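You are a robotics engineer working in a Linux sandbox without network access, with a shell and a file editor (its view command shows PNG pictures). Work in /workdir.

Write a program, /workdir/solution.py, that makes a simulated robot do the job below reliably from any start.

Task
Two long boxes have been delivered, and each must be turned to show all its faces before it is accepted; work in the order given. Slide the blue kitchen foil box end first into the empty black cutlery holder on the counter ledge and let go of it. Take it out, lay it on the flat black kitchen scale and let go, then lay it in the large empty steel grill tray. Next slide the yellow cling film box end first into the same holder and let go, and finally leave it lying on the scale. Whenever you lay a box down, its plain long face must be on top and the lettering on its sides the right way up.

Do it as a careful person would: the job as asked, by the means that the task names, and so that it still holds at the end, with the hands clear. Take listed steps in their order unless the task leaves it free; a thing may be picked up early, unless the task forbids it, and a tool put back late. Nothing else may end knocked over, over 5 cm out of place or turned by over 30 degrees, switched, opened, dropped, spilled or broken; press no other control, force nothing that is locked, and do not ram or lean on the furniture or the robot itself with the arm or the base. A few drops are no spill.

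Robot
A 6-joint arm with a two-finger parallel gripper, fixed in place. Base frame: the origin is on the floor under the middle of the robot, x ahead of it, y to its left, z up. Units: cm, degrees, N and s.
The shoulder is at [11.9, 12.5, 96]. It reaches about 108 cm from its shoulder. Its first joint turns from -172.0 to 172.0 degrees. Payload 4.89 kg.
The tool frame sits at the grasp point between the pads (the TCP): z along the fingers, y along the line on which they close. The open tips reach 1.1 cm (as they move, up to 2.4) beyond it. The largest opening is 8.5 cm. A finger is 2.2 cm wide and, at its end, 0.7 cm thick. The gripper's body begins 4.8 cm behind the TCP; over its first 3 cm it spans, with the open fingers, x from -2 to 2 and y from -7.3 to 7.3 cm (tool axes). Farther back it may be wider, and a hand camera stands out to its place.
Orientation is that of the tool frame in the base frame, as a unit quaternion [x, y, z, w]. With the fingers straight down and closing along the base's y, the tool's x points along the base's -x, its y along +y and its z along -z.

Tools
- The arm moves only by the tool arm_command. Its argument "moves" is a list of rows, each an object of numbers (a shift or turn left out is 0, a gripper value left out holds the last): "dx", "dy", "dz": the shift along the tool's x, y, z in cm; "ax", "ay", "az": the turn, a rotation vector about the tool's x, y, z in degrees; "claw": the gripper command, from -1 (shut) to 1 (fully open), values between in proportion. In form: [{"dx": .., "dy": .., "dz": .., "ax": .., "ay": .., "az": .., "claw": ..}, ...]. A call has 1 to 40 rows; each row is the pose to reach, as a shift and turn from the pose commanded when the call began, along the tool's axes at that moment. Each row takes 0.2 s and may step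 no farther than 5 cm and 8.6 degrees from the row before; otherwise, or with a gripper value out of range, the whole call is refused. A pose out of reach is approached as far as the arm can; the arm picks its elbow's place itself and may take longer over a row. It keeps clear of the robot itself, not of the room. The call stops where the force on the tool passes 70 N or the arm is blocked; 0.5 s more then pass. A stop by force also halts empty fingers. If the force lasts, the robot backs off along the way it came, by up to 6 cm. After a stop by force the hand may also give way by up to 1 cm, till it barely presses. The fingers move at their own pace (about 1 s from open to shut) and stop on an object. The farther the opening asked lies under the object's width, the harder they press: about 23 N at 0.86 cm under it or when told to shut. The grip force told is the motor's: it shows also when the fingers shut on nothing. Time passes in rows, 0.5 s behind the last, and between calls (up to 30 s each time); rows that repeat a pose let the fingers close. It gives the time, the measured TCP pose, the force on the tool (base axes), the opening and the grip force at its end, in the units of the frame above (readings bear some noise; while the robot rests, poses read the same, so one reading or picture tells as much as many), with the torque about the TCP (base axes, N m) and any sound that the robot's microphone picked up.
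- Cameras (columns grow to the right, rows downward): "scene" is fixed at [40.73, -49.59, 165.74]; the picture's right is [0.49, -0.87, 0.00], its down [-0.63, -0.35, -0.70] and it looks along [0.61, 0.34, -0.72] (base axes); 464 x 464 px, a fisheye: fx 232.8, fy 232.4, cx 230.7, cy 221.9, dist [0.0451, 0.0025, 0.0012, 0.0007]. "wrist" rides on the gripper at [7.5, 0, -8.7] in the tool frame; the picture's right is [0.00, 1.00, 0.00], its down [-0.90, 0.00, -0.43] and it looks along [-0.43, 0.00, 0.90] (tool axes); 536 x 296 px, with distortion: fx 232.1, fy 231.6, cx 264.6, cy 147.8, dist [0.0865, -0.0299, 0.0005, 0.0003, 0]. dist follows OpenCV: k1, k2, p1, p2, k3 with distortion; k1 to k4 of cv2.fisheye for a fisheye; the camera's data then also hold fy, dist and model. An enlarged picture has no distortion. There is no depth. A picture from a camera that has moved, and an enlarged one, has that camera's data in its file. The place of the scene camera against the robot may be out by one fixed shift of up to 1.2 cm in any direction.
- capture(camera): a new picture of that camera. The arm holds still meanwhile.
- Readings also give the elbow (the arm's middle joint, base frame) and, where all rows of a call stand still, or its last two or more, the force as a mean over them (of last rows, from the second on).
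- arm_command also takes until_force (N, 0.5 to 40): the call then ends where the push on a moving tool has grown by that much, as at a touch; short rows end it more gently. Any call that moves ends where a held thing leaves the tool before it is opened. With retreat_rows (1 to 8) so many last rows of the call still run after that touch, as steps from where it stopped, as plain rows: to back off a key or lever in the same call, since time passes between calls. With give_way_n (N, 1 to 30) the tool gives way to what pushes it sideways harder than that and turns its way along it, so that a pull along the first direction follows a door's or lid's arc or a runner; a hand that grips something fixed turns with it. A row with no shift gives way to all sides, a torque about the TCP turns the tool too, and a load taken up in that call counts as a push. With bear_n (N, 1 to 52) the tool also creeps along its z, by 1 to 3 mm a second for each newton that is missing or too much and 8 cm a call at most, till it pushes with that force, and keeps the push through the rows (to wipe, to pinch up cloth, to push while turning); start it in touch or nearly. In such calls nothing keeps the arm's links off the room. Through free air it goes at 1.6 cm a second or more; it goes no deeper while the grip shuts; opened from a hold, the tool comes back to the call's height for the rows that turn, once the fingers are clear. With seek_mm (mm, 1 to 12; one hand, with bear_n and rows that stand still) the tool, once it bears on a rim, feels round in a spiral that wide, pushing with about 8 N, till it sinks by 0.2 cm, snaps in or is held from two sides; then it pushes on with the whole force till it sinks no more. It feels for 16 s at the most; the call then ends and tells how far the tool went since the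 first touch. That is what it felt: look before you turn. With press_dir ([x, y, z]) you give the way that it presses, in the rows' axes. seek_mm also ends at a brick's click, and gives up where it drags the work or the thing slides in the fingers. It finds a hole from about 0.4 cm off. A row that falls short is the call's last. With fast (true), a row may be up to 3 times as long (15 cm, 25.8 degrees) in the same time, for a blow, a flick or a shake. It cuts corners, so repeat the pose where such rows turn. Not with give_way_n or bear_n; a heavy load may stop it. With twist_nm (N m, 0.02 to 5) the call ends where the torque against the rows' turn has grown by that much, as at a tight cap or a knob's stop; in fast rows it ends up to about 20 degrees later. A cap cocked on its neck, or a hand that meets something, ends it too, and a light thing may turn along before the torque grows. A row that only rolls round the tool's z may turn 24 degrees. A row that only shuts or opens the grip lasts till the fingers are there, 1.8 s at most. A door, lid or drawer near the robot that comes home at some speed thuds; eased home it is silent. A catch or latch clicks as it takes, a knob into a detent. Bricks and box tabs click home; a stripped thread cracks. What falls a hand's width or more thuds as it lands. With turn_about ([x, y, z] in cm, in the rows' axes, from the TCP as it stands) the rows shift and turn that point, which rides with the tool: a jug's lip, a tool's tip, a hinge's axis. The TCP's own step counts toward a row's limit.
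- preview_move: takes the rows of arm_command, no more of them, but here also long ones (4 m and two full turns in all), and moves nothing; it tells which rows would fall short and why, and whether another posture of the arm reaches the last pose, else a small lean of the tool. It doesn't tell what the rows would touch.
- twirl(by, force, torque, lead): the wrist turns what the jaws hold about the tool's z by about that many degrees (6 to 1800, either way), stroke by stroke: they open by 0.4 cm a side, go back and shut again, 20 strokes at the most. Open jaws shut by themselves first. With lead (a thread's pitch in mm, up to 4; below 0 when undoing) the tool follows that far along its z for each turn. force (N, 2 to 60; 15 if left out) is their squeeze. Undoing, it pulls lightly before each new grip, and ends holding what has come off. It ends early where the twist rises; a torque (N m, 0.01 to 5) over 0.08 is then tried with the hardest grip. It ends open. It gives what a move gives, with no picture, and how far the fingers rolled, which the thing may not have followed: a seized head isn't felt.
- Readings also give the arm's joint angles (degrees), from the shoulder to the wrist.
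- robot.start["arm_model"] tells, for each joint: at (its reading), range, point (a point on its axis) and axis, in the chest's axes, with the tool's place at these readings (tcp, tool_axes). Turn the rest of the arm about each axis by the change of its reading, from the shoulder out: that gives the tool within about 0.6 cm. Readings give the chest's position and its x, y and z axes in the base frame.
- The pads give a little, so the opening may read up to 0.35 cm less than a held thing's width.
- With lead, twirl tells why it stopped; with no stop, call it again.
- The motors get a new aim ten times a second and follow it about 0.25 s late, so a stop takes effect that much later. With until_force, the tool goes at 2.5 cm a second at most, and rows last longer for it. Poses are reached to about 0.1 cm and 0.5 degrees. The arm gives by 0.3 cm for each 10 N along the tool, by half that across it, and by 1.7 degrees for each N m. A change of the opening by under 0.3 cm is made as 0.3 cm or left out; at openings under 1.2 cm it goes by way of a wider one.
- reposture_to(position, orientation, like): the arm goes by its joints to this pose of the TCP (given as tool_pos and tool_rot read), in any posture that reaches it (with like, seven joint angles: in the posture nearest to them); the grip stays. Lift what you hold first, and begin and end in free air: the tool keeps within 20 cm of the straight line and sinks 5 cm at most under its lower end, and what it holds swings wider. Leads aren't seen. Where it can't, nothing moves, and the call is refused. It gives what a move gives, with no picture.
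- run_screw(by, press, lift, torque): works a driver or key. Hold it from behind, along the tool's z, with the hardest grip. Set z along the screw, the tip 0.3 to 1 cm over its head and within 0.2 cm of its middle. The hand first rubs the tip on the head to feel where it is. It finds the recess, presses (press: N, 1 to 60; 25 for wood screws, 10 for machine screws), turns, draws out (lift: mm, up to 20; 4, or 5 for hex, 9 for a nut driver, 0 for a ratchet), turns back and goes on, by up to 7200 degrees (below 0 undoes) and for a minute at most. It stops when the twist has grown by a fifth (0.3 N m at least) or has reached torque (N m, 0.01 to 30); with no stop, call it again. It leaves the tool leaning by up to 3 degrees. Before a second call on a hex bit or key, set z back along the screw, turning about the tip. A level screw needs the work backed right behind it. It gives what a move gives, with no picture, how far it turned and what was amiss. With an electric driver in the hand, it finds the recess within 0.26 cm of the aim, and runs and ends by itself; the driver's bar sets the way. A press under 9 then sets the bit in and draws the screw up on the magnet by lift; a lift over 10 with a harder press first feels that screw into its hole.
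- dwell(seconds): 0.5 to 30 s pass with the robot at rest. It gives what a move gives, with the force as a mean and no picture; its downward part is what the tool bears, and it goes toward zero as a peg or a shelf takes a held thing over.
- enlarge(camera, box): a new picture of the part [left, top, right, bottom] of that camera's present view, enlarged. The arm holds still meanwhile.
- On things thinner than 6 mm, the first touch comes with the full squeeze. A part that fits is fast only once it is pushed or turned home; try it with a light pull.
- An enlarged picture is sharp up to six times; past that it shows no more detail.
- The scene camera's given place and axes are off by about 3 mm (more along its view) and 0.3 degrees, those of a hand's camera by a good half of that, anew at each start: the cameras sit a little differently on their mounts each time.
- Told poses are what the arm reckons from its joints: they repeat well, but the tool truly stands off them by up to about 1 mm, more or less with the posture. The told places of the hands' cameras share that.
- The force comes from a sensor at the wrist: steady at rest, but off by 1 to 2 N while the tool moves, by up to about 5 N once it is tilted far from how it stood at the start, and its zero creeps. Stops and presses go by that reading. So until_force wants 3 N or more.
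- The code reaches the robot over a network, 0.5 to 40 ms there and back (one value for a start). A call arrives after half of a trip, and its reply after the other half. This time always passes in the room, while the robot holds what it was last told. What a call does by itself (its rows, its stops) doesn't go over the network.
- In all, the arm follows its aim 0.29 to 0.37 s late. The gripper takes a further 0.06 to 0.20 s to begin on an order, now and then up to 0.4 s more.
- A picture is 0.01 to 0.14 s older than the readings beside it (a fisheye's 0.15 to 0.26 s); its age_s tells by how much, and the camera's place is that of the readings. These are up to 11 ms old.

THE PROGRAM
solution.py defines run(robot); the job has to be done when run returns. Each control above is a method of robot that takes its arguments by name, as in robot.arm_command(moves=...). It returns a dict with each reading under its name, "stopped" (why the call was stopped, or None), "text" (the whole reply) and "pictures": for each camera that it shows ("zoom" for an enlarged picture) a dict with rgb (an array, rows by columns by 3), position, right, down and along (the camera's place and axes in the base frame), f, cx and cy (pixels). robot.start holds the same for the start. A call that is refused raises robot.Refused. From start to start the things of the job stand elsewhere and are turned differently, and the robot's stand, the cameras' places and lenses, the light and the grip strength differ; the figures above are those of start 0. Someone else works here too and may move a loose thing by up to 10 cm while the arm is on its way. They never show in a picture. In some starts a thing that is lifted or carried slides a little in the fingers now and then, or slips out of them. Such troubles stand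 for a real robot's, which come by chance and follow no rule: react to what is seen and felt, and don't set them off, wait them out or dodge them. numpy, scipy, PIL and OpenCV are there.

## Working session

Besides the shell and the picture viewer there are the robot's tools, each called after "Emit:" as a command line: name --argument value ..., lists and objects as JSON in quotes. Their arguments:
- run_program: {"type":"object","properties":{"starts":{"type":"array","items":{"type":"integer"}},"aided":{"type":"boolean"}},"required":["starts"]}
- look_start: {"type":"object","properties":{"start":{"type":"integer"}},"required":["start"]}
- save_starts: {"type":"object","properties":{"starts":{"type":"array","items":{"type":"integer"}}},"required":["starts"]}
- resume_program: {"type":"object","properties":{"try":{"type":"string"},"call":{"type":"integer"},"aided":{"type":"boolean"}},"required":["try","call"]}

Start 0 reads:
clock: 0.0
tool_pos: [38.8, -0.65, 149.06]
tool_rot: [0.0, 1.0, 0.0, 0.0]
ft_force: [0.0, 0.0, 0.0]
wrist_torque: [0.0, 0.0, 0.0]
gripper_width: 8.53
grip_force: 0.1
joint angles: [-25.3, 2.6, 0.0, 24.8, 27.4, 90.0, -25.2]
elbow: [8.01, -0.21, 138.5]
chest position: [-0.0, -0.02, 96.01]
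chest axes: [[1.0, 0.0, 0.0], [0.0, 1.0, 0.0], [0.0, 0.0, 1.0]]
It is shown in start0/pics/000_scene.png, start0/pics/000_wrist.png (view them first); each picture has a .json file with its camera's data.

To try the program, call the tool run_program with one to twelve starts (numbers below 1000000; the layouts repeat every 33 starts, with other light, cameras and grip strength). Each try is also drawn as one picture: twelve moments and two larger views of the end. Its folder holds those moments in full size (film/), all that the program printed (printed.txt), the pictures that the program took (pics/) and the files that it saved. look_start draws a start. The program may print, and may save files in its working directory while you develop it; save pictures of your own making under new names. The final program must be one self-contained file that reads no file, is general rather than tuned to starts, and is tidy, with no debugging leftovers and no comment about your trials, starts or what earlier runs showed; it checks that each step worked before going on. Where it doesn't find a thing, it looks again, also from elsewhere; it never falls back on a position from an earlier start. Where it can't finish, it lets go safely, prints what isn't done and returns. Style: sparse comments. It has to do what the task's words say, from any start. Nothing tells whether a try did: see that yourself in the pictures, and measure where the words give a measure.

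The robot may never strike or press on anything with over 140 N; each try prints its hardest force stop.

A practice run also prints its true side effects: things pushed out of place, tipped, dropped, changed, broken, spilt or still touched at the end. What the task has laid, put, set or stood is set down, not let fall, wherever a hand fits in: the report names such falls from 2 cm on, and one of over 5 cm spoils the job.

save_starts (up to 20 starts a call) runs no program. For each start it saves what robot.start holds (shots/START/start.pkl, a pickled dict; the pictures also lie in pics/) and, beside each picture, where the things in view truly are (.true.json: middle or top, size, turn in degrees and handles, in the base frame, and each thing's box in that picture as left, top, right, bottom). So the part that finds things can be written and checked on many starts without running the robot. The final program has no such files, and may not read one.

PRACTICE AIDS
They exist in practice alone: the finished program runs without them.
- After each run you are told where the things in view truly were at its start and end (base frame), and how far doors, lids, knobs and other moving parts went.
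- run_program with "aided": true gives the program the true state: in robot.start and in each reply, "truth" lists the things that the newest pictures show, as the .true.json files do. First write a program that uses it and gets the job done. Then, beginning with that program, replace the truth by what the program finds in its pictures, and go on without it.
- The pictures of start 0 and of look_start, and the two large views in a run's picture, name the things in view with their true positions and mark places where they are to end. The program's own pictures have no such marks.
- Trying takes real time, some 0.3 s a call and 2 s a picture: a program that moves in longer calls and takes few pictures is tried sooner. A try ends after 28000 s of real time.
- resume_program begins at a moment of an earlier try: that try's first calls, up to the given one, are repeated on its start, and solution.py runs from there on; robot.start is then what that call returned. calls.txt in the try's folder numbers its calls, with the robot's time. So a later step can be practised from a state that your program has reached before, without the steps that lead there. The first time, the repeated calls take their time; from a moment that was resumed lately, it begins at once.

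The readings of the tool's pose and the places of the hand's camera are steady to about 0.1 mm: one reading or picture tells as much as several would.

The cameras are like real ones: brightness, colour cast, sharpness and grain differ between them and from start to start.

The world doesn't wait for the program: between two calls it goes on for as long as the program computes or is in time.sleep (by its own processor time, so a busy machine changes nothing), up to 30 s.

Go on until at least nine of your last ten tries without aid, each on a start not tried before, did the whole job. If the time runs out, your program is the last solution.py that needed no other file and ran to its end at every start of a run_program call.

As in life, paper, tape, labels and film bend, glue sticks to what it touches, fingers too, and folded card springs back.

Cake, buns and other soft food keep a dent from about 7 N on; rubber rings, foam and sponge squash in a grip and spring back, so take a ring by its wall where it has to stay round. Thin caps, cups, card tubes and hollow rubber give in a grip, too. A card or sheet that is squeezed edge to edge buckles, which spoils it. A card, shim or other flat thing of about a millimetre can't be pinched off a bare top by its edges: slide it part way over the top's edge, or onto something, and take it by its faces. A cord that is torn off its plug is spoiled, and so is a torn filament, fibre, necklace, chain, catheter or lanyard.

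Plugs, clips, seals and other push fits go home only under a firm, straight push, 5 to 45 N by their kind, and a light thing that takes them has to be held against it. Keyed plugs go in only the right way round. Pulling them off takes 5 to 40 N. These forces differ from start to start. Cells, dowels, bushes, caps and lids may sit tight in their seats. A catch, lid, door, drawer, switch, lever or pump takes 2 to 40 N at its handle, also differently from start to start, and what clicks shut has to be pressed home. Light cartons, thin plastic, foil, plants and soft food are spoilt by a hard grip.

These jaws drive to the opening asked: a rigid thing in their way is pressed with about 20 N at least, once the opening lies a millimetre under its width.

```bash
cd /workdir; ls -laR . | head -50; cat start0/pics/*.json; nproc; python3 -V; pip list 2>/dev/null | head -50
```

```text
.:
total 16
drwxr-xr-x  4 agent agent 4096 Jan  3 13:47 .
drwxr-xr-x 22 root  root  4096 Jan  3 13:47 ..
drwxr-xr-x  2 agent agent 4096 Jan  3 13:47 pics
drwxr-xr-x  3 agent agent 4096 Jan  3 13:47 start0

./pics:
total 8
drwxr-xr-x 2 agent agent 4096 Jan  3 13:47 .
drwxr-xr-x 4 agent agent 4096 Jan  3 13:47 ..

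./start0:
total 12
drwxr-xr-x 3 agent agent 4096 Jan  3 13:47 .
drwxr-xr-x 4 agent agent 4096 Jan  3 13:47 ..
drwxr-xr-x 2 agent agent 4096 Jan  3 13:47 pics

./start0/pics:
total 532
drwxr-xr-x 2 agent agent   4096 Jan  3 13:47 .
drwxr-xr-x 3 agent agent   4096 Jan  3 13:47 ..
-rw-r--r-- 1 agent agent    270 Jan  1  1970 000_scene.json
-rw-r--r-- 1 agent agent 274651 Jan  1  1970 000_scene.png
-rw-r--r-- 1 agent agent    268 Jan  1  1970 000_wrist.json
-rw-r--r-- 1 agent agent 249734 Jan  1  1970 000_wrist.png
{"position": [40.73, -49.59, 165.74], "right": [0.4861, -0.8739, 0.0], "down": [-0.6257, -0.348, -0.6981], "along": [0.6101, 0.3394, -0.716], "f": 232.8, "cx": 230.7, "cy": 221.9, "fy": 232.4, "dist": [0.0451, 0.0025, 0.0012, 0.0007], "model": "fisheye", "age_s": 0.231}{"position": [31.31, -0.66, 157.73], "right": [0.0, 1.0, 0.0009], "down": [0.9021, -0.0005, 0.4316], "along": [0.4316, 0.0008, -0.9021], "f": 232.1, "cx": 264.6, "cy": 147.8, "fy": 231.6, "dist": [0.0865, -0.0299, 0.0005, 0.0003, 0], "model": "radial", "age_s": 0.039}2
Python 3.13.15
```

View /workdir/start0/pics/000_scene.png

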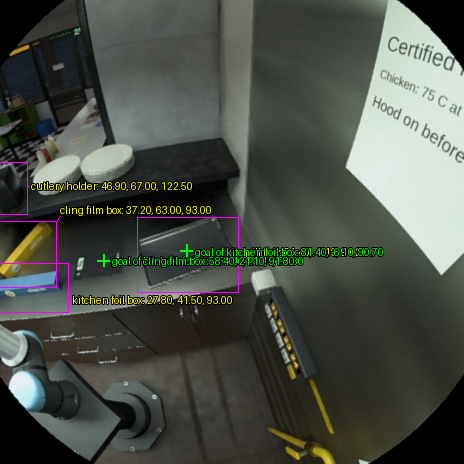

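View /workdir/start0/pics/000_wrist.png

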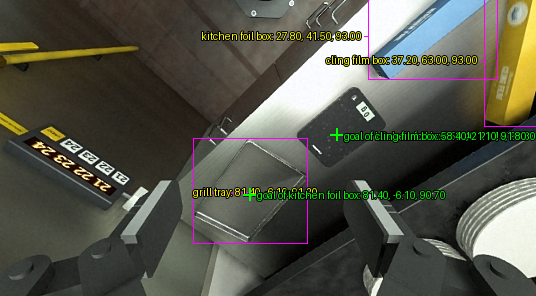

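Emit:
save_starts --starts '[0,1,2,3,4,5,6,7,8,9,10,11,12,13,14,15,16,17,18,19]'

```text
shots/0: start.pkl, pics/000_scene.true.json, pics/000_wrist.true.json
shots/1: start.pkl, pics/000_scene.true.json, pics/000_wrist.true.json
shots/2: start.pkl, pics/000_scene.true.json, pics/000_wrist.true.json
shots/3: start.pkl, pics/000_scene.true.json, pics/000_wrist.true.json
start 4: the simulator could not run this start; take another
shots/5: start.pkl, pics/000_scene.true.json, pics/000_wrist.true.json
shots/6: start.pkl, pics/000_scene.true.json, pics/000_wrist.true.json
shots/7: start.pkl, pics/000_scene.true.json, pics/000_wrist.true.json
shots/8: start.pkl, pics/000_scene.true.json, pics/000_wrist.true.json
shots/9: start.pkl, pics/000_scene.true.json, pics/000_wrist.true.json
shots/10: start.pkl, pics/000_scene.true.json, pics/000_wrist.true.json
shots/11: start.pkl, pics/000_scene.true.json, pics/000_wrist.true.json
shots/12: start.pkl, pics/000_scene.true.json, pics/000_wrist.true.json
shots/13: start.pkl, pics/000_scene.true.json, pics/000_wrist.true.json
shots/14: start.pkl, pics/000_scene.true.json, pics/000_wrist.true.json
shots/15: start.pkl, pics/000_scene.true.json, pics/000_wrist.true.json
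shots/16: start.pkl, pics/000_scene.true.json, pics/000_wrist.true.json
shots/17: start.pkl, pics/000_scene.true.json, pics/000_wrist.true.json
shots/18: start.pkl, pics/000_scene.true.json, pics/000_wrist.true.json
shots/19: start.pkl, pics/000_scene.true.json, pics/000_wrist.true.json
```

Emit:
look_start --start 1

```text
clock: 0.0
tool_pos: [33.85, 18.9, 149.07]
tool_rot: [0.0, 1.0, 0.0, 0.0]
ft_force: [0.0, 0.0, 0.0]
wrist_torque: [0.0, 0.0, 0.0]
gripper_width: 8.52
grip_force: 0.1
joint angles: [10.7, 4.0, 0.0, 23.2, 27.2, 90.0, 10.7]
elbow: [8.8, 1.18, 138.4]
chest position: [0.0, 0.01, 96.0]
chest axes: [[1.0, 0.0003, 0.0], [-0.0003, 1.0, 0.0], [0.0, 0.0, 1.0]]
pictures: runs/002_start1/pics/000_scene.png, runs/002_start1/pics/000_wrist.png
```

```bash
cd /workdir; ls -R shots/0 runs; for s in 0 1; do cat shots/$s/pics/*.true.json; echo; done; python3 -c "
import pickle
d=pickle.load(open('shots/0/start.pkl','rb'))
for k,v in d.items():
    if k!='pictures': print(k,':',v)
for k,v in d['pictures'].items():
    print(k,{a:(b if a!='rgb' else b.shape) for a,b in v.items()})
"
```

```text
runs:
002_start1

runs/002_start1:
pics

runs/002_start1/pics:
000_scene.json
000_scene.png
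000_wrist.json
000_wrist.png

shots/0:
pics
start.pkl

shots/0/pics:
000_scene.json
000_scene.png
000_scene.true.json
000_wrist.json
000_wrist.png
000_wrist.true.json
{"time_s": 0.0, "things": [{"name": "kitchen foil box", "centre": [27.8, 41.5, 93.0], "size": [34.0, 6.0, 6.0], "yaw": 134.0, "tilt": 0, "foot_top_z": [90.0, 96.0], "box": [-7, 263, 68, 312]}, {"name": "cutlery holder", "centre": [46.9, 67.0, 122.5], "size": [13.5, 10.0, 15.0], "yaw": 60.0, "tilt": 0, "foot_top_z": [115.0, 130.0], "box": [-16, 162, 27, 214]}, {"name": "kitchen scale pan", "top": [58.4, 21.1, 91.8], "size": [14.6, 14.0], "yaw": -136.0}, {"name": "grill tray", "centre": [81.4, -6.1, 91.2], "size": [36.0, 24.0, 2.5], "yaw": 145.0, "tilt": 0, "foot_top_z": [90.0, 92.5], "box": [137, 217, 238, 292]}, {"name": "cling film box", "centre": [37.2, 63.0, 93.0], "size": [34.0, 6.0, 6.0], "yaw": 12.0, "tilt": 0, "foot_top_z": [90.0, 96.0], "box": [-4, 221, 56, 287]}]}{"time_s": 0.0, "things": [{"name": "kitchen foil box", "centre": [27.8, 41.5, 93.0], "size": [34.0, 6.0, 6.0], "yaw": 134.0, "tilt": 0, "foot_top_z": [90.0, 96.0], "box": [368, -6, 497, 79]}, {"name": "cutlery holder", "centre": [46.9, 67.0, 122.5], "size": [13.5, 10.0, 15.0], "yaw": 60.0, "tilt": 0, "foot_top_z": [115.0, 130.0]}, {"name": "kitchen scale pan", "top": [58.4, 21.1, 91.8], "size": [14.6, 14.0], "yaw": -136.0}, {"name": "grill tray", "centre": [81.4, -6.1, 91.2], "size": [36.0, 24.0, 2.5], "yaw": 145.0, "tilt": 0, "foot_top_z": [90.0, 92.5], "box": [193, 138, 307, 243]}, {"name": "cling film box", "centre": [37.2, 63.0, 93.0], "size": [34.0, 6.0, 6.0], "yaw": 12.0, "tilt": 0, "foot_top_z": [90.0, 96.0], "box": [484, -6, 547, 126]}]}
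{"time_s": 0.0, "things": [{"name": "kitchen foil box", "centre": [45.3, 15.3, 93.0], "size": [34.0, 6.0, 6.0], "yaw": -85.0, "tilt": 0, "foot_top_z": [90.0, 96.0], "box": [-8, 229, 64, 258]}, {"name": "cutlery holder", "centre": [75.3, 21.1, 122.5], "size": [13.5, 10.0, 15.0], "yaw": 46.0, "tilt": 0, "foot_top_z": [115.0, 130.0], "box": [-3, 107, 47, 166]}, {"name": "kitchen scale pan", "top": [50.0, -19.4, 91.8], "size": [14.6, 14.0], "yaw": -175.0}, {"name": "grill tray", "centre": [55.8, -65.8, 91.2], "size": [36.0, 24.0, 2.5], "yaw": -100.0, "tilt": 0, "foot_top_z": [90.0, 92.5], "box": [171, 198, 291, 269]}, {"name": "cling film box", "centre": [63.8, 14.8, 93.0], "size": [34.0, 6.0, 6.0], "yaw": 108.0, "tilt": 0, "foot_top_z": [90.0, 96.0], "box": [12, 189, 85, 226]}]}{"time_s": 0.0, "things": [{"name": "kitchen foil box", "centre": [45.3, 15.3, 93.0], "size": [34.0, 6.0, 6.0], "yaw": -85.0, "tilt": 0, "foot_top_z": [90.0, 96.0], "box": [189, 92, 314, 128]}, {"name": "cutlery holder", "centre": [75.3, 21.1, 122.5], "size": [13.5, 10.0, 15.0], "yaw": 46.0, "tilt": 0, "foot_top_z": [115.0, 130.0], "box": [236, 226, 314, 298]}, {"name": "kitchen scale pan", "top": [50.0, -19.4, 91.8], "size": [14.6, 14.0], "yaw": -175.0}, {"name": "grill tray", "centre": [55.8, -65.8, 91.2], "size": [36.0, 24.0, 2.5], "yaw": -100.0, "tilt": 0, "foot_top_z": [90.0, 92.5], "box": [-17, 104, 55, 185]}, {"name": "cling film box", "centre": [63.8, 14.8, 93.0], "size": [34.0, 6.0, 6.0], "yaw": 108.0, "tilt": 0, "foot_top_z": [90.0, 96.0], "box": [198, 140, 308, 192]}]}
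stopped : None
text : clock: 0.0
tool_pos: [38.8, -0.65, 149.06]
tool_rot: [0.0, 1.0, 0.0, 0.0]
ft_force: [0.0, 0.0, 0.0]
wrist_torque: [0.0, 0.0, 0.0]
gripper_width: 8.53
grip_force: 0.1
joint angles: [-25.3, 2.6, 0.0, 24.8, 27.4, 90.0, -25.2]
elbow: [8.01, -0.21, 138.5]
chest position: [-0.0, -0.02, 96.01]
chest axes: [[1.0, 0.0, 0.0], [0.0, 1.0, 0.0], [0.0, 0.0, 1.0]]
clock : 0.0
tool_pos : [38.8, -0.65, 149.06]
tool_rot : [0.0, 1.0, 0.0, 0.0]
ft_force : [0.0, 0.0, 0.0]
wrist_torque : [0.0, 0.0, 0.0]
gripper_width : 8.53
grip_force : 0.1
joint angles : [-25.3, 2.6, 0.0, 24.8, 27.4, 90.0, -25.2]
elbow : [8.01, -0.21, 138.5]
chest position : [-0.0, -0.02, 96.01]
chest axes : [[1.0, 0.0, 0.0], [0.0, 1.0, 0.0], [0.0, 0.0, 1.0]]
arm_model : {'at': [-25.25, 2.56, 0.0, 24.83, 27.4, 90.01, -25.23], 'range': [[-170.0, 170.0], [-95.0, 112.0], [0.0, 0.0], [2.0, 164.0], [-66.0, 273.0], [-170.0, 170.0], [-175.0, 175.0]], 'point': [[6.0, 0.0, 0.0], [11.89, 12.48, 0.0], [11.89, 12.48, 0.0], [8.02, -0.18, 42.46], [24.33, -7.87, 77.26], [29.74, 3.62, 77.26], [38.79, -0.65, 67.26]], 'axis': [[0.0, 0.0, 1.0], [0.4266, 0.9044, 0.0], [0.0, 0.0, 0.0], [0.4266, 0.9044, 0.0], [-0.4266, -0.9044, 0.0], [-0.9044, 0.4266, -0.0001], [0.0, -0.0002, -1.0]], 'slides': [False, False, False, False, False, False, False], 'tcp': [38.79, -0.65, 53.06], 'tool_axes': [[-1.0, 0.0003, 0.0], [0.0003, 1.0, -0.0002], [0.0, -0.0002, -1.0]]}
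scene {'position': array([ 40.73, -49.59, 165.74]), 'right': array([ 0.4861, -0.8739,  0.    ]), 'down': array([-0.6257, -0.348 , -0.6981]), 'along': array([ 0.6101,  0.3394, -0.716 ]), 'f': 232.8, 'cx': 230.7, 'cy': 221.9, 'fy': 232.4, 'dist': array([0.0451, 0.0025, 0.0012, 0.0007]), 'model': 'fisheye', 'age_s': 0.231, 'rgb': (464, 464, 3)}
wrist {'position': array([ 31.31,  -0.66, 157.73]), 'right': array([0.e+00, 1.e+00, 9.e-04]), 'down': array([ 9.021e-01, -5.000e-04,  4.316e-01]), 'along': array([ 4.316e-01,  8.000e-04, -9.021e-01]), 'f': 232.1, 'cx': 264.6, 'cy': 147.8, 'fy': 231.6, 'dist': array([ 0.0865, -0.0299,  0.0005,  0.0003,  0.    ]), 'model': 'radial', 'age_s': 0.039, 'rgb': (296, 536, 3)}
```

View /workdir/runs/002_start1/pics/000_scene.png

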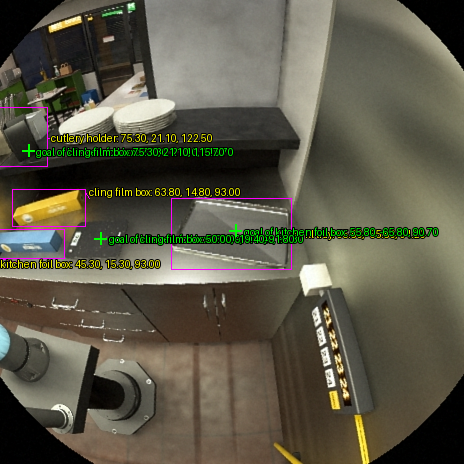

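View /workdir/runs/002_start1/pics/000_wrist.png

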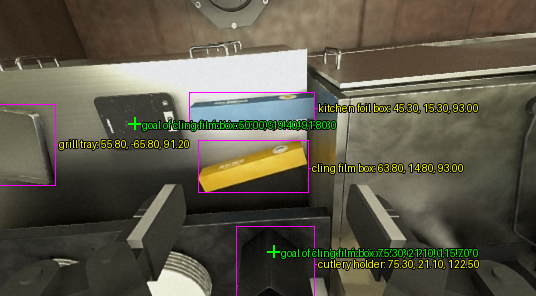

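Emit:
save_starts --starts '[20,21,22,23,24,25,26,27,28,29,30,31,32,37]'

```text
shots/20: start.pkl, pics/000_scene.true.json, pics/000_wrist.true.json
shots/21: start.pkl, pics/000_scene.true.json, pics/000_wrist.true.json
shots/22: start.pkl, pics/000_scene.true.json, pics/000_wrist.true.json
shots/23: start.pkl, pics/000_scene.true.json, pics/000_wrist.true.json
shots/24: start.pkl, pics/000_scene.true.json, pics/000_wrist.true.json
shots/25: start.pkl, pics/000_scene.true.json, pics/000_wrist.true.json
shots/26: start.pkl, pics/000_scene.true.json, pics/000_wrist.true.json
shots/27: start.pkl, pics/000_scene.true.json, pics/000_wrist.true.json
shots/28: start.pkl, pics/000_scene.true.json, pics/000_wrist.true.json
shots/29: start.pkl, pics/000_scene.true.json, pics/000_wrist.true.json
shots/30: start.pkl, pics/000_scene.true.json, pics/000_wrist.true.json
shots/31: start.pkl, pics/000_scene.true.json, pics/000_wrist.true.json
shots/32: start.pkl, pics/000_scene.true.json, pics/000_wrist.true.json
start 37: the simulator could not run this start; take another
```

```bash
cd /workdir; mkdir -p dev; cat > dev/list.py <<'E'
import json,pickle,os,numpy as np
from PIL import Image,ImageDraw
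S=[s for s in range(33) if os.path.exists(f'shots/{s}/start.pkl')]
for s in S:
    d=pickle.load(open(f'shots/{s}/start.pkl','rb'))
    T={}
    for c in('scene','wrist'):
        for t in json.load(open(f'shots/{s}/pics/000_{c}.true.json'))['things']:
            T[t['name']]=t
    print(s,d['tool_pos'],d['chest position'],np.round(d['pictures']['scene']['position']),np.round(d['pictures']['scene']['along'],2), d['pictures']['scene']['f'],d['pictures']['wrist']['f'],d['pictures']['wrist']['rgb'].shape)
    for n,t in sorted(T.items()):
        print('    ',n,t.get('centre',t.get('top')),t['size'],t['yaw'],t.get('tilt'),t.get('foot_top_z'))
for cam,n,cols in(('wrist',12,3),('scene',12,4)):
  for k in range(0,len(S),n):
    ims=[]
    for s in S[k:k+n]:
        im=Image.fromarray(pickle.load(open(f'shots/{s}/start.pkl','rb'))['pictures'][cam]['rgb']);ImageDraw.Draw(im).text((5,5),str(s),fill=(255,0,0));ims.append(im)
    w,h=ims[0].size
    sh=Image.new('RGB',(w*cols,h*((len(ims)+cols-1)//cols)))
    for i,im in enumerate(ims): sh.paste(im,(i%cols*w,i//cols*h))
    sh.save(f'dev/sheet_{cam}_{k}.png')
E
python3 dev/list.py
```

```text
0 [38.8, -0.65, 149.06] [-0.0, -0.02, 96.01] [ 41. -50. 166.] [ 0.61  0.34 -0.72] 232.8 232.1 (296, 536, 3)
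     cling film box [37.2, 63.0, 93.0] [34.0, 6.0, 6.0] 12.0 0 [90.0, 96.0]
     cutlery holder [46.9, 67.0, 122.5] [13.5, 10.0, 15.0] 60.0 0 [115.0, 130.0]
     grill tray [81.4, -6.1, 91.2] [36.0, 24.0, 2.5] 145.0 0 [90.0, 92.5]
     kitchen foil box [27.8, 41.5, 93.0] [34.0, 6.0, 6.0] 134.0 0 [90.0, 96.0]
     kitchen scale pan [58.4, 21.1, 91.8] [14.6, 14.0] -136.0 None None
1 [33.85, 18.9, 149.07] [0.0, 0.01, 96.0] [  6. -65. 150.] [ 0.67  0.02 -0.74] 232.8 232.1 (296, 536, 3)
     cling film box [63.8, 14.8, 93.0] [34.0, 6.0, 6.0] 108.0 0 [90.0, 96.0]
     cutlery holder [75.3, 21.1, 122.5] [13.5, 10.0, 15.0] 46.0 0 [115.0, 130.0]
     grill tray [55.8, -65.8, 91.2] [36.0, 24.0, 2.5] -100.0 0 [90.0, 92.5]
     kitchen foil box [45.3, 15.3, 93.0] [34.0, 6.0, 6.0] -85.0 0 [90.0, 96.0]
     kitchen scale pan [50.0, -19.4, 91.8] [14.6, 14.0] -175.0 None None
2 [34.97, -16.87, 149.05] [0.0, 0.0, 96.01] [  6. -64. 166.] [ 0.57  0.8  -0.2 ] 232.8 232.1 (296, 536, 3)
     cling film box [51.2, -33.8, 93.0] [34.0, 6.0, 6.0] -41.0 0 [90.0, 96.0]
     cutlery holder [69.8, -41.7, 122.5] [13.5, 10.0, 15.0] -142.0 0 [115.0, 130.0]
     grill tray [7.6, -79.4, 91.2] [36.0, 24.0, 2.5] 151.0 0 [90.0, 92.5]
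     kitchen foil box [36.3, -17.1, 93.0] [34.0, 6.0, 6.0] 44.0 0 [90.0, 96.0]
     kitchen scale pan [15.9, -47.6, 91.8] [14.6, 14.0] 134.0 None None
3 [33.03, -20.48, 148.96] [0.0, 0.0, 95.99] [ 23.  49. 150.] [ 0.73 -0.5  -0.47] 232.8 232.1 (296, 536, 3)
     cling film box [56.7, 15.2, 93.0] [34.0, 6.0, 6.0] -154.0 0 [90.0, 96.0]
     cutlery holder [80.7, 18.6, 122.5] [13.5, 10.0, 15.0] 96.0 0 [115.0, 130.0]
     grill tray [64.8, -60.5, 91.2] [36.0, 24.0, 2.5] -129.0 0 [90.0, 92.5]
     kitchen foil box [32.6, 12.2, 93.0] [34.0, 6.0, 6.0] 95.0 0 [90.0, 96.0]
     kitchen scale pan [42.4, -22.7, 91.8] [14.6, 14.0] -174.0 None None
5 [26.17, -28.62, 149.06] [-0.01, -0.0, 96.0] [  6. -50. 150.] [ 0.94 -0.05 -0.34] 232.8 232.1 (296, 536, 3)
     cling film box [60.8, -0.5, 93.0] [34.0, 6.0, 6.0] -34.0 0 [90.0, 96.0]
     cutlery holder [76.2, 22.2, 122.5] [13.5, 10.0, 15.0] -170.0 0 [115.0, 130.0]
     grill tray [56.2, -58.8, 91.2] [36.0, 24.0, 2.5] -93.0 0 [90.0, 92.5]
     kitchen foil box [40.4, 7.3, 93.0] [34.0, 6.0, 6.0] 92.0 0 [90.0, 96.0]
     kitchen scale pan [49.7, -28.2, 91.8] [14.6, 14.0] -178.0 None None
6 [19.97, -33.24, 149.07] [0.02, 0.01, 95.98] [  5. -50. 166.] [ 0.24  0.33 -0.91] 232.8 232.1 (296, 536, 3)
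     cling film box [52.8, -41.7, 93.0] [34.0, 6.0, 6.0] -60.0 0 [90.0, 96.0]
     cutlery holder [72.1, -41.1, 122.5] [13.5, 10.0, 15.0] -63.0 0 [115.0, 130.0]
     grill tray [11.1, -77.1, 91.2] [36.0, 24.0, 2.5] -52.0 0 [90.0, 92.5]
     kitchen foil box [41.9, -18.1, 93.0] [34.0, 6.0, 6.0] 50.0 0 [90.0, 96.0]
     kitchen scale pan [24.9, -50.6, 91.8] [14.6, 14.0] 140.0 None None
7 [37.35, -10.47, 149.0] [-0.01, -0.02, 96.01] [ 22.  49. 150.] [ 0.2  -0.84 -0.51] 232.8 232.1 (296, 536, 3)
     cling film box [56.5, 9.4, 93.0] [34.0, 6.0, 6.0] 145.0 0 [90.0, 96.0]
     cutlery holder [84.9, 19.1, 122.5] [13.5, 10.0, 15.0] 95.0 0 [115.0, 130.0]
     grill tray [61.3, -52.6, 91.2] [36.0, 24.0, 2.5] 72.0 0 [90.0, 92.5]
     kitchen foil box [34.1, 13.6, 93.0] [34.0, 6.0, 6.0] 95.0 0 [90.0, 96.0]
     kitchen scale pan [44.9, -21.5, 91.8] [14.6, 14.0] -175.0 None None
8 [37.05, 11.57, 149.04] [0.02, -0.02, 96.01] [ 22.  49. 166.] [ 0.36 -0.59 -0.72] 232.8 232.1 (296, 536, 3)
     cling film box [55.9, 15.1, 93.0] [34.0, 6.0, 6.0] -91.0 0 [90.0, 96.0]
     cutlery holder [79.4, 25.3, 122.5] [13.5, 10.0, 15.0] -64.0 0 [115.0, 130.0]
     grill tray [54.2, -61.3, 91.2] [36.0, 24.0, 2.5] 159.0 0 [90.0, 92.5]
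     kitchen foil box [40.9, 16.8, 93.0] [34.0, 6.0, 6.0] 100.0 0 [90.0, 96.0]
     kitchen scale pan [48.0, -20.5, 91.8] [14.6, 14.0] -178.0 None None
9 [38.0, -7.57, 149.0] [0.02, 0.0, 95.99] [ 23. -64. 166.] [ 0.46  0.71 -0.54] 232.8 232.1 (296, 536, 3)
     cling film box [68.9, 19.0, 93.0] [34.0, 6.0, 6.0] 120.0 0 [90.0, 96.0]
     cutlery holder [79.9, 20.4, 122.5] [13.5, 10.0, 15.0] -96.0 0 [115.0, 130.0]
     grill tray [49.8, -72.2, 91.2] [36.0, 24.0, 2.5] -177.0 0 [90.0, 92.5]
     kitchen foil box [49.8, 15.1, 93.0] [34.0, 6.0, 6.0] 88.0 0 [90.0, 96.0]
     kitchen scale pan [55.1, -23.1, 91.8] [14.6, 14.0] 178.0 None None
10 [38.5, 5.04, 148.89] [0.01, 0.0, 96.0] [  6. -65. 166.] [ 0.87  0.12 -0.49] 232.8 232.1 (296, 536, 3)
     cling film box [61.1, 6.1, 93.0] [34.0, 6.0, 6.0] -179.0 0 [90.0, 96.0]
     cutlery holder [84.2, 9.7, 122.5] [13.5, 10.0, 15.0] 92.0 0 [115.0, 130.0]
     grill tray [48.4, -62.8, 91.2] [36.0, 24.0, 2.5] -177.0 0 [90.0, 92.5]
     kitchen foil box [35.4, 9.3, 93.0] [34.0, 6.0, 6.0] 78.0 0 [90.0, 96.0]
     kitchen scale pan [46.7, -34.6, 91.8] [14.6, 14.0] -178.0 None None
11 [30.61, 23.78, 149.04] [0.0, -0.0, 95.99] [  5. -64. 166.] [ 0.16  0.82 -0.55] 232.8 232.1 (296, 536, 3)
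     cling film box [54.8, 20.1, 93.0] [34.0, 6.0, 6.0] 102.0 0 [90.0, 96.0]
     cutlery holder [68.7, 30.6, 122.5] [13.5, 10.0, 15.0] 100.0 0 [115.0, 130.0]
     grill tray [62.2, -62.4, 91.2] [36.0, 24.0, 2.5] -9.0 0 [90.0, 92.5]
     kitchen foil box [37.5, 18.7, 93.0] [34.0, 6.0, 6.0] 112.0 0 [90.0, 96.0]
     kitchen scale pan [46.2, -15.3, 91.8] [14.6, 14.0] -175.0 None None
12 [37.83, -8.69, 149.05] [-0.01, -0.01, 95.99] [ 23.  50. 150.] [ 0.52 -0.23 -0.82] 232.8 232.1 (296, 536, 3)
     cling film box [60.8, 27.3, 93.0] [34.0, 6.0, 6.0] -9.0 0 [90.0, 96.0]
     cutlery holder [68.0, 28.2, 122.5] [13.5, 10.0, 15.0] -83.0 0 [115.0, 130.0]
     grill tray [64.0, -46.6, 91.2] [36.0, 24.0, 2.5] -150.0 0 [90.0, 92.5]
     kitchen foil box [37.3, 18.0, 93.0] [34.0, 6.0, 6.0] -90.0 0 [90.0, 96.0]
     kitchen scale pan [46.1, -14.0, 91.8] [14.6, 14.0] -173.0 None None
13 [24.68, -29.91, 149.08] [-0.0, 0.0, 95.98] [  6. -50. 150.] [ 0.65 -0.03 -0.76] 232.8 232.1 (296, 536, 3)
     cling film box [62.9, -3.4, 93.0] [34.0, 6.0, 6.0] 117.0 0 [90.0, 96.0]
     cutlery holder [78.8, 8.2, 122.5] [13.5, 10.0, 15.0] 149.0 0 [115.0, 130.0]
     grill tray [39.8, -78.6, 91.2] [36.0, 24.0, 2.5] 8.0 0 [90.0, 92.5]
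     kitchen foil box [38.2, -5.9, 93.0] [34.0, 6.0, 6.0] 76.0 0 [90.0, 96.0]
     kitchen scale pan [45.4, -40.1, 91.8] [14.6, 14.0] 175.0 None None
14 [38.43, -5.62, 149.0] [0.01, -0.02, 96.0] [  6. -50. 166.] [ 0.63 -0.09 -0.77] 232.8 232.1 (296, 536, 3)
     cling film box [66.8, -21.5, 93.0] [34.0, 6.0, 6.0] 63.0 0 [90.0, 96.0]
     cutlery holder [76.7, -25.0, 122.5] [13.5, 10.0, 15.0] 121.0 0 [115.0, 130.0]
     grill tray [10.6, -79.9, 91.2] [36.0, 24.0, 2.5] -98.0 0 [90.0, 92.5]
     kitchen foil box [48.3, -10.2, 93.0] [34.0, 6.0, 6.0] -106.0 0 [90.0, 96.0]
     kitchen scale pan [35.7, -47.3, 91.8] [14.6, 14.0] 138.0 None None
15 [34.84, 17.04, 148.95] [-0.0, 0.01, 95.99] [  6.  49. 166.] [ 0.49 -0.64 -0.59] 232.8 232.1 (296, 536, 3)
     cling film box [53.7, 8.2, 93.0] [34.0, 6.0, 6.0] 62.0 0 [90.0, 96.0]
     cutlery holder [80.6, 20.7, 122.5] [13.5, 10.0, 15.0] 96.0 0 [115.0, 130.0]
     grill tray [60.8, -66.3, 91.2] [36.0, 24.0, 2.5] 7.0 0 [90.0, 92.5]
     kitchen foil box [36.3, 13.4, 93.0] [34.0, 6.0, 6.0] -83.0 0 [90.0, 96.0]
     kitchen scale pan [46.6, -27.6, 91.8] [14.6, 14.0] -174.0 None None
16 [34.44, -17.93, 148.95] [0.01, -0.0, 96.0] [ 41. -50. 150.] [ 0.53 -0.07 -0.84] 232.8 232.1 (296, 536, 3)
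     cling film box [63.8, 9.7, 93.0] [34.0, 6.0, 6.0] -141.0 0 [90.0, 96.0]
     cutlery holder [85.4, 14.7, 122.5] [13.5, 10.0, 15.0] 97.0 0 [115.0, 130.0]
     grill tray [75.2, -64.7, 91.2] [36.0, 24.0, 2.5] 128.0 0 [90.0, 92.5]
     kitchen foil box [43.0, 8.1, 93.0] [34.0, 6.0, 6.0] 97.0 0 [90.0, 96.0]
     kitchen scale pan [55.2, -26.5, 91.8] [14.6, 14.0] -173.0 None None
17 [22.54, -31.58, 148.96] [0.01, 0.0, 96.0] [ 23.  49. 150.] [ 0.8  -0.54 -0.27] 232.8 232.1 (296, 536, 3)
     cling film box [56.4, 18.8, 93.0] [34.0, 6.0, 6.0] 42.0 0 [90.0, 96.0]
     cutlery holder [83.5, 10.3, 122.5] [13.5, 10.0, 15.0] 89.0 0 [115.0, 130.0]
     grill tray [60.9, -67.7, 91.2] [36.0, 24.0, 2.5] -108.0 0 [90.0, 92.5]
     kitchen foil box [36.4, 6.4, 93.0] [34.0, 6.0, 6.0] 89.0 0 [90.0, 96.0]
     kitchen scale pan [44.0, -29.5, 91.8] [14.6, 14.0] 179.0 None None
18 [38.76, -0.82, 149.08] [0.0, -0.0, 96.0] [ 23.  50. 166.] [ 0.48 -0.17 -0.86] 232.8 232.1 (296, 536, 3)
     cling film box [52.7, 10.3, 93.0] [34.0, 6.0, 6.0] -126.0 0 [90.0, 96.0]
     cutlery holder [69.1, 19.9, 122.5] [13.5, 10.0, 15.0] 40.0 0 [115.0, 130.0]
     grill tray [57.2, -61.3, 91.2] [36.0, 24.0, 2.5] -173.0 0 [90.0, 92.5]
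     kitchen foil box [35.5, 12.5, 93.0] [34.0, 6.0, 6.0] 87.0 0 [90.0, 96.0]
     kitchen scale pan [38.0, -23.3, 91.8] [14.6, 14.0] -179.0 None None
19 [51.11, 14.23, 122.99] [-0.01, -0.01, 95.99] [  6.  64. 150.] [ 0.83 -0.43 -0.35] 232.8 232.1 (296, 536, 3)
     chicken pizza slice [84.3, 0.2, 98.1] [21.4, 22.2, 1.1] 45.0 9 [95.8, 100.4]
     cling film box [50.3, -40.1, 93.0] [34.0, 6.0, 6.0] -78.0 0 [90.0, 96.0]
     cutlery holder [70.2, -45.1, 122.5] [13.5, 10.0, 15.0] -150.0 0 [115.0, 130.0]
     grill tray [0.5, -89.4, 91.2] [36.0, 24.0, 2.5] 22.0 0 [90.0, 92.5]
     kitchen foil box [28.8, -28.2, 93.0] [34.0, 6.0, 6.0] -128.0 0 [90.0, 96.0]
     kitchen scale pan [21.1, -57.7, 91.8] [14.6, 14.0] 135.0 None NoneTraceback (most recent call last):
  File "/workdir/dev/list.py", line 12, in <module>
    print('    ',n,t.get('centre',t.get('top')),t['size'],t['yaw'],t.get('tilt'),t.get('foot_top_z'))
                                                ~^^^^^^^^
KeyError: 'size'
```

```bash
cd /workdir; sed -i "s/t\['size'\],t\['yaw'\]/t.get('size'),t.get('yaw')/" dev/list.py; python3 dev/list.py | sed -n '/^19 /,$p'; cat shots/19/pics/000_scene.true.json
```

```text
19 [51.11, 14.23, 122.99] [-0.01, -0.01, 95.99] [  6.  64. 150.] [ 0.83 -0.43 -0.35] 232.8 232.1 (296, 536, 3)
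     chicken pizza slice [84.3, 0.2, 98.1] [21.4, 22.2, 1.1] 45.0 9 [95.8, 100.4]
     cling film box [50.3, -40.1, 93.0] [34.0, 6.0, 6.0] -78.0 0 [90.0, 96.0]
     cutlery holder [70.2, -45.1, 122.5] [13.5, 10.0, 15.0] -150.0 0 [115.0, 130.0]
     grill tray [0.5, -89.4, 91.2] [36.0, 24.0, 2.5] 22.0 0 [90.0, 92.5]
     kitchen foil box [28.8, -28.2, 93.0] [34.0, 6.0, 6.0] -128.0 0 [90.0, 96.0]
     kitchen scale pan [21.1, -57.7, 91.8] [14.6, 14.0] 135.0 None None
     right pizza warmer door [67.8, 12.4, 85.3] None None None None
20 [38.58, 4.33, 149.05] [0.01, -0.0, 96.0] [ 40. -49. 150.] [ 0.04  0.71 -0.7 ] 232.8 232.1 (296, 536, 3)
     cling film box [72.5, 16.5, 93.0] [34.0, 6.0, 6.0] 110.0 0 [90.0, 96.0]
     cutlery holder [76.8, 26.9, 122.5] [13.5, 10.0, 15.0] 154.0 0 [115.0, 130.0]
     grill tray [74.4, -63.9, 91.2] [36.0, 24.0, 2.5] -19.0 0 [90.0, 92.5]
     kitchen foil box [48.3, 16.4, 93.0] [34.0, 6.0, 6.0] -42.0 0 [90.0, 96.0]
     kitchen scale pan [58.8, -20.8, 91.8] [14.6, 14.0] -175.0 None None
21 [37.8, 8.7, 149.07] [0.01, 0.01, 95.99] [  6. -65. 166.] [ 0.61  0.18 -0.77] 232.8 232.1 (296, 536, 3)
     cling film box [64.7, -0.4, 93.0] [34.0, 6.0, 6.0] -80.0 0 [90.0, 96.0]
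     cutlery holder [77.9, 4.9, 122.5] [13.5, 10.0, 15.0] 70.0 0 [115.0, 130.0]
     grill tray [38.4, -64.6, 91.2] [36.0, 24.0, 2.5] -77.0 0 [90.0, 92.5]
     kitchen foil box [40.3, 8.0, 93.0] [34.0, 6.0, 6.0] 91.0 0 [90.0, 96.0]
     kitchen scale pan [45.3, -30.8, 91.8] [14.6, 14.0] 174.0 None None
22 [38.72, 1.09, 149.09] [0.01, 0.0, 96.02] [  5. -49. 166.] [ 0.32  0.71 -0.63] 232.8 232.1 (296, 536, 3)
     cling film box [63.2, 5.2, 93.0] [34.0, 6.0, 6.0] -124.0 0 [90.0, 96.0]
     cutlery holder [77.3, 17.7, 122.5] [13.5, 10.0, 15.0] 85.0 0 [115.0, 130.0]
     grill tray [48.1, -66.8, 91.2] [36.0, 24.0, 2.5] 19.0 0 [90.0, 92.5]
     kitchen foil box [42.5, 15.8, 93.0] [34.0, 6.0, 6.0] -79.0 0 [90.0, 96.0]
     kitchen scale pan [45.7, -28.1, 91.8] [14.6, 14.0] 179.0 None None
23 [36.98, -11.71, 149.09] [-0.01, -0.01, 96.0] [ 41.  50. 166.] [ 0.61 -0.32 -0.73] 232.8 232.1 (296, 536, 3)
     cling film box [73.2, 11.3, 93.0] [34.0, 6.0, 6.0] -162.0 0 [90.0, 96.0]
     cutlery holder [75.5, 33.6, 122.5] [13.5, 10.0, 15.0] -2.0 0 [115.0, 130.0]
     grill tray [54.8, -56.3, 91.2] [36.0, 24.0, 2.5] -54.0 0 [90.0, 92.5]
     kitchen foil box [51.6, 24.7, 93.0] [34.0, 6.0, 6.0] 177.0 0 [90.0, 96.0]
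     kitchen scale pan [60.2, -18.0, 91.8] [14.6, 14.0] -178.0 None None
24 [34.33, -18.07, 149.08] [0.01, 0.01, 96.01] [  6. -49. 150.] [ 0.75  0.58 -0.32] 232.8 232.1 (296, 536, 3)
     cling film box [63.4, 8.3, 93.0] [34.0, 6.0, 6.0] 178.0 0 [90.0, 96.0]
     cutlery holder [82.8, 12.2, 122.5] [13.5, 10.0, 15.0] 170.0 0 [115.0, 130.0]
     grill tray [52.9, -61.2, 91.2] [36.0, 24.0, 2.5] -149.0 0 [90.0, 92.5]
     kitchen foil box [41.7, 7.1, 93.0] [34.0, 6.0, 6.0] 88.0 0 [90.0, 96.0]
     kitchen scale pan [48.3, -29.0, 91.8] [14.6, 14.0] 178.0 None None
25 [37.65, 19.78, 122.96] [-0.01, -0.0, 96.01] [  6. -65. 166.] [ 0.66 -0.23 -0.71] 232.8 232.1 (296, 536, 3)
     cling film box [63.1, 5.2, 93.0] [34.0, 6.0, 6.0] 105.0 0 [90.0, 96.0]
     cutlery holder [82.3, 2.6, 122.5] [13.5, 10.0, 15.0] 85.0 0 [115.0, 130.0]
     grill tray [45.1, -67.5, 91.2] [36.0, 24.0, 2.5] 143.0 0 [90.0, 92.5]
     kitchen foil box [38.8, 1.1, 93.0] [34.0, 6.0, 6.0] -131.0 0 [90.0, 96.0]
     kitchen scale pan [49.8, -32.0, 91.8] [14.6, 14.0] 175.0 None None
     wrapped straw [81.1, 26.8, 126.7] [0.5, 1.1, 25.0] 85.0 26 [115.4, 138.1]
26 [27.19, -27.79, 149.03] [-0.01, 0.01, 96.01] [  6. -65. 166.] [ 0.82 -0.17 -0.55] 232.8 232.1 (296, 536, 3)
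     cling film box [56.6, 6.1, 93.0] [34.0, 6.0, 6.0] 157.0 0 [90.0, 96.0]
     cutlery holder [72.3, 9.3, 122.5] [13.5, 10.0, 15.0] 145.0 0 [115.0, 130.0]
     grill tray [46.3, -79.0, 91.2] [36.0, 24.0, 2.5] 4.0 0 [90.0, 92.5]
     kitchen foil box [32.4, 3.2, 93.0] [34.0, 6.0, 6.0] 86.0 0 [90.0, 96.0]
     kitchen scale pan [37.7, -33.1, 91.8] [14.6, 14.0] 176.0 None None
27 [37.91, 8.34, 149.05] [0.01, -0.01, 96.0] [  6. -65. 150.] [ 0.66  0.14 -0.74] 232.8 232.1 (296, 536, 3)
     cling film box [80.6, 7.0, 93.0] [34.0, 6.0, 6.0] 68.0 0 [90.0, 96.0]
     cutlery holder [84.7, 12.7, 122.5] [13.5, 10.0, 15.0] 86.0 0 [115.0, 130.0]
     grill tray [65.9, -72.1, 91.2] [36.0, 24.0, 2.5] 5.0 0 [90.0, 92.5]
     kitchen foil box [55.8, 11.5, 93.0] [34.0, 6.0, 6.0] 126.0 0 [90.0, 96.0]
     kitchen scale pan [63.6, -29.3, 91.8] [14.6, 14.0] 179.0 None None
28 [37.4, -10.25, 149.05] [0.01, -0.01, 95.98] [ 23. -49. 150.] [ 0.5   0.74 -0.45] 232.8 232.1 (296, 536, 3)
     cling film box [58.6, 4.3, 93.0] [34.0, 6.0, 6.0] 180.0 0 [90.0, 96.0]
     cutlery holder [67.0, 23.8, 122.5] [13.5, 10.0, 15.0] 74.0 0 [115.0, 130.0]
     grill tray [61.9, -63.3, 91.2] [36.0, 24.0, 2.5] -89.0 0 [90.0, 92.5]
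     kitchen foil box [33.8, 8.3, 93.0] [34.0, 6.0, 6.0] 92.0 0 [90.0, 96.0]
     kitchen scale pan [42.9, -27.2, 91.8] [14.6, 14.0] -178.0 None None
29 [35.66, -15.31, 149.04] [-0.01, 0.0, 95.99] [ 40. -64. 166.] [-0.34  0.78 -0.53] 232.8 232.1 (296, 536, 3)
     cling film box [64.1, 5.3, 93.0] [34.0, 6.0, 6.0] -52.0 0 [90.0, 96.0]
     cutlery holder [78.4, 23.3, 122.5] [13.5, 10.0, 15.0] -84.0 0 [115.0, 130.0]
     grill tray [58.6, -61.0, 91.2] [36.0, 24.0, 2.5] 35.0 0 [90.0, 92.5]
     kitchen foil box [42.9, 10.2, 93.0] [34.0, 6.0, 6.0] 84.0 0 [90.0, 96.0]
     kitchen scale pan [47.2, -26.3, 91.8] [14.6, 14.0] 174.0 None None
30 [38.46, -5.23, 149.05] [-0.0, 0.01, 95.98] [  6. -65. 150.] [ 0.81  0.24 -0.54] 232.8 232.1 (296, 536, 3)
     cling film box [61.0, 9.4, 93.0] [34.0, 6.0, 6.0] 172.0 0 [90.0, 96.0]
     cutlery holder [72.0, 14.0, 122.5] [13.5, 10.0, 15.0] 174.0 0 [115.0, 130.0]
     grill tray [54.9, -57.2, 91.2] [36.0, 24.0, 2.5] 16.0 0 [90.0, 92.5]
     kitchen foil box [38.5, 15.7, 93.0] [34.0, 6.0, 6.0] 88.0 0 [90.0, 96.0]
     kitchen scale pan [45.4, -20.3, 91.8] [14.6, 14.0] 178.0 None None
31 [24.38, -30.2, 148.96] [-0.01, 0.0, 95.99] [  6. -49. 150.] [ 0.52  0.68 -0.52] 232.8 232.1 (296, 536, 3)
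     cling film box [56.6, 7.0, 93.0] [34.0, 6.0, 6.0] 86.0 0 [90.0, 96.0]
     cutlery holder [82.8, 4.7, 122.5] [13.5, 10.0, 15.0] 85.0 0 [115.0, 130.0]
     grill tray [41.3, -62.5, 91.2] [36.0, 24.0, 2.5] -124.0 0 [90.0, 92.5]
     kitchen foil box [39.2, 12.9, 93.0] [34.0, 6.0, 6.0] -104.0 0 [90.0, 96.0]
     kitchen scale pan [36.6, -28.7, 91.8] [14.6, 14.0] 175.0 None None
32 [29.56, -25.01, 149.07] [-0.01, -0.0, 96.01] [ 41. -65. 150.] [ 0.5   0.36 -0.79] 232.8 232.1 (296, 536, 3)
     cling film box [55.6, -4.2, 93.0] [34.0, 6.0, 6.0] 97.0 0 [90.0, 96.0]
     cutlery holder [76.8, 11.3, 122.5] [13.5, 10.0, 15.0] -109.0 0 [115.0, 130.0]
     grill tray [51.1, -71.9, 91.2] [36.0, 24.0, 2.5] 29.0 0 [90.0, 92.5]
     kitchen foil box [36.4, -4.3, 93.0] [34.0, 6.0, 6.0] -86.0 0 [90.0, 96.0]
     kitchen scale pan [46.2, -39.5, 91.8] [14.6, 14.0] 179.0 None None
{"time_s": 0.0, "things": [{"name": "kitchen foil box", "centre": [28.8, -28.2, 93.0], "size": [34.0, 6.0, 6.0], "yaw": -128.0, "tilt": 0, "foot_top_z": [90.0, 96.0], "box": [362, 278, 443, 321]}, {"name": "cutlery holder", "centre": [70.2, -45.1, 122.5], "size": [13.5, 10.0, 15.0], "yaw": -150.0, "tilt": 0, "foot_top_z": [115.0, 130.0], "box": [347, 183, 378, 219]}, {"name": "kitchen scale pan", "top": [21.1, -57.7, 91.8], "size": [14.6, 14.0], "yaw": 135.0}, {"name": "grill tray", "centre": [0.5, -89.4, 91.2], "size": [36.0, 24.0, 2.5], "yaw": 22.0, "tilt": 0, "foot_top_z": [90.0, 92.5], "box": [451, 261, 466, 288]}, {"name": "cling film box", "centre": [50.3, -40.1, 93.0], "size": [34.0, 6.0, 6.0], "yaw": -78.0, "tilt": 0, "foot_top_z": [90.0, 96.0], "box": [358, 251, 393, 290]}, {"name": "right pizza warmer door", "centre": [67.8, 12.4, 85.3], "handles": [[51.9, 2.9, 89.0]], "moves": "slides", "axis": [0.71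, 0.7, 0.0], "now": 0.0, "shut_open": [0.0, 35.0], "box": [222, 231, 339, 355]}, {"name": "chicken pizza slice", "centre": [84.3, 0.2, 98.1], "size": [21.4, 22.2, 1.1], "yaw": 45.0, "tilt": 9, "foot_top_z": [95.8, 100.4]}]}
```

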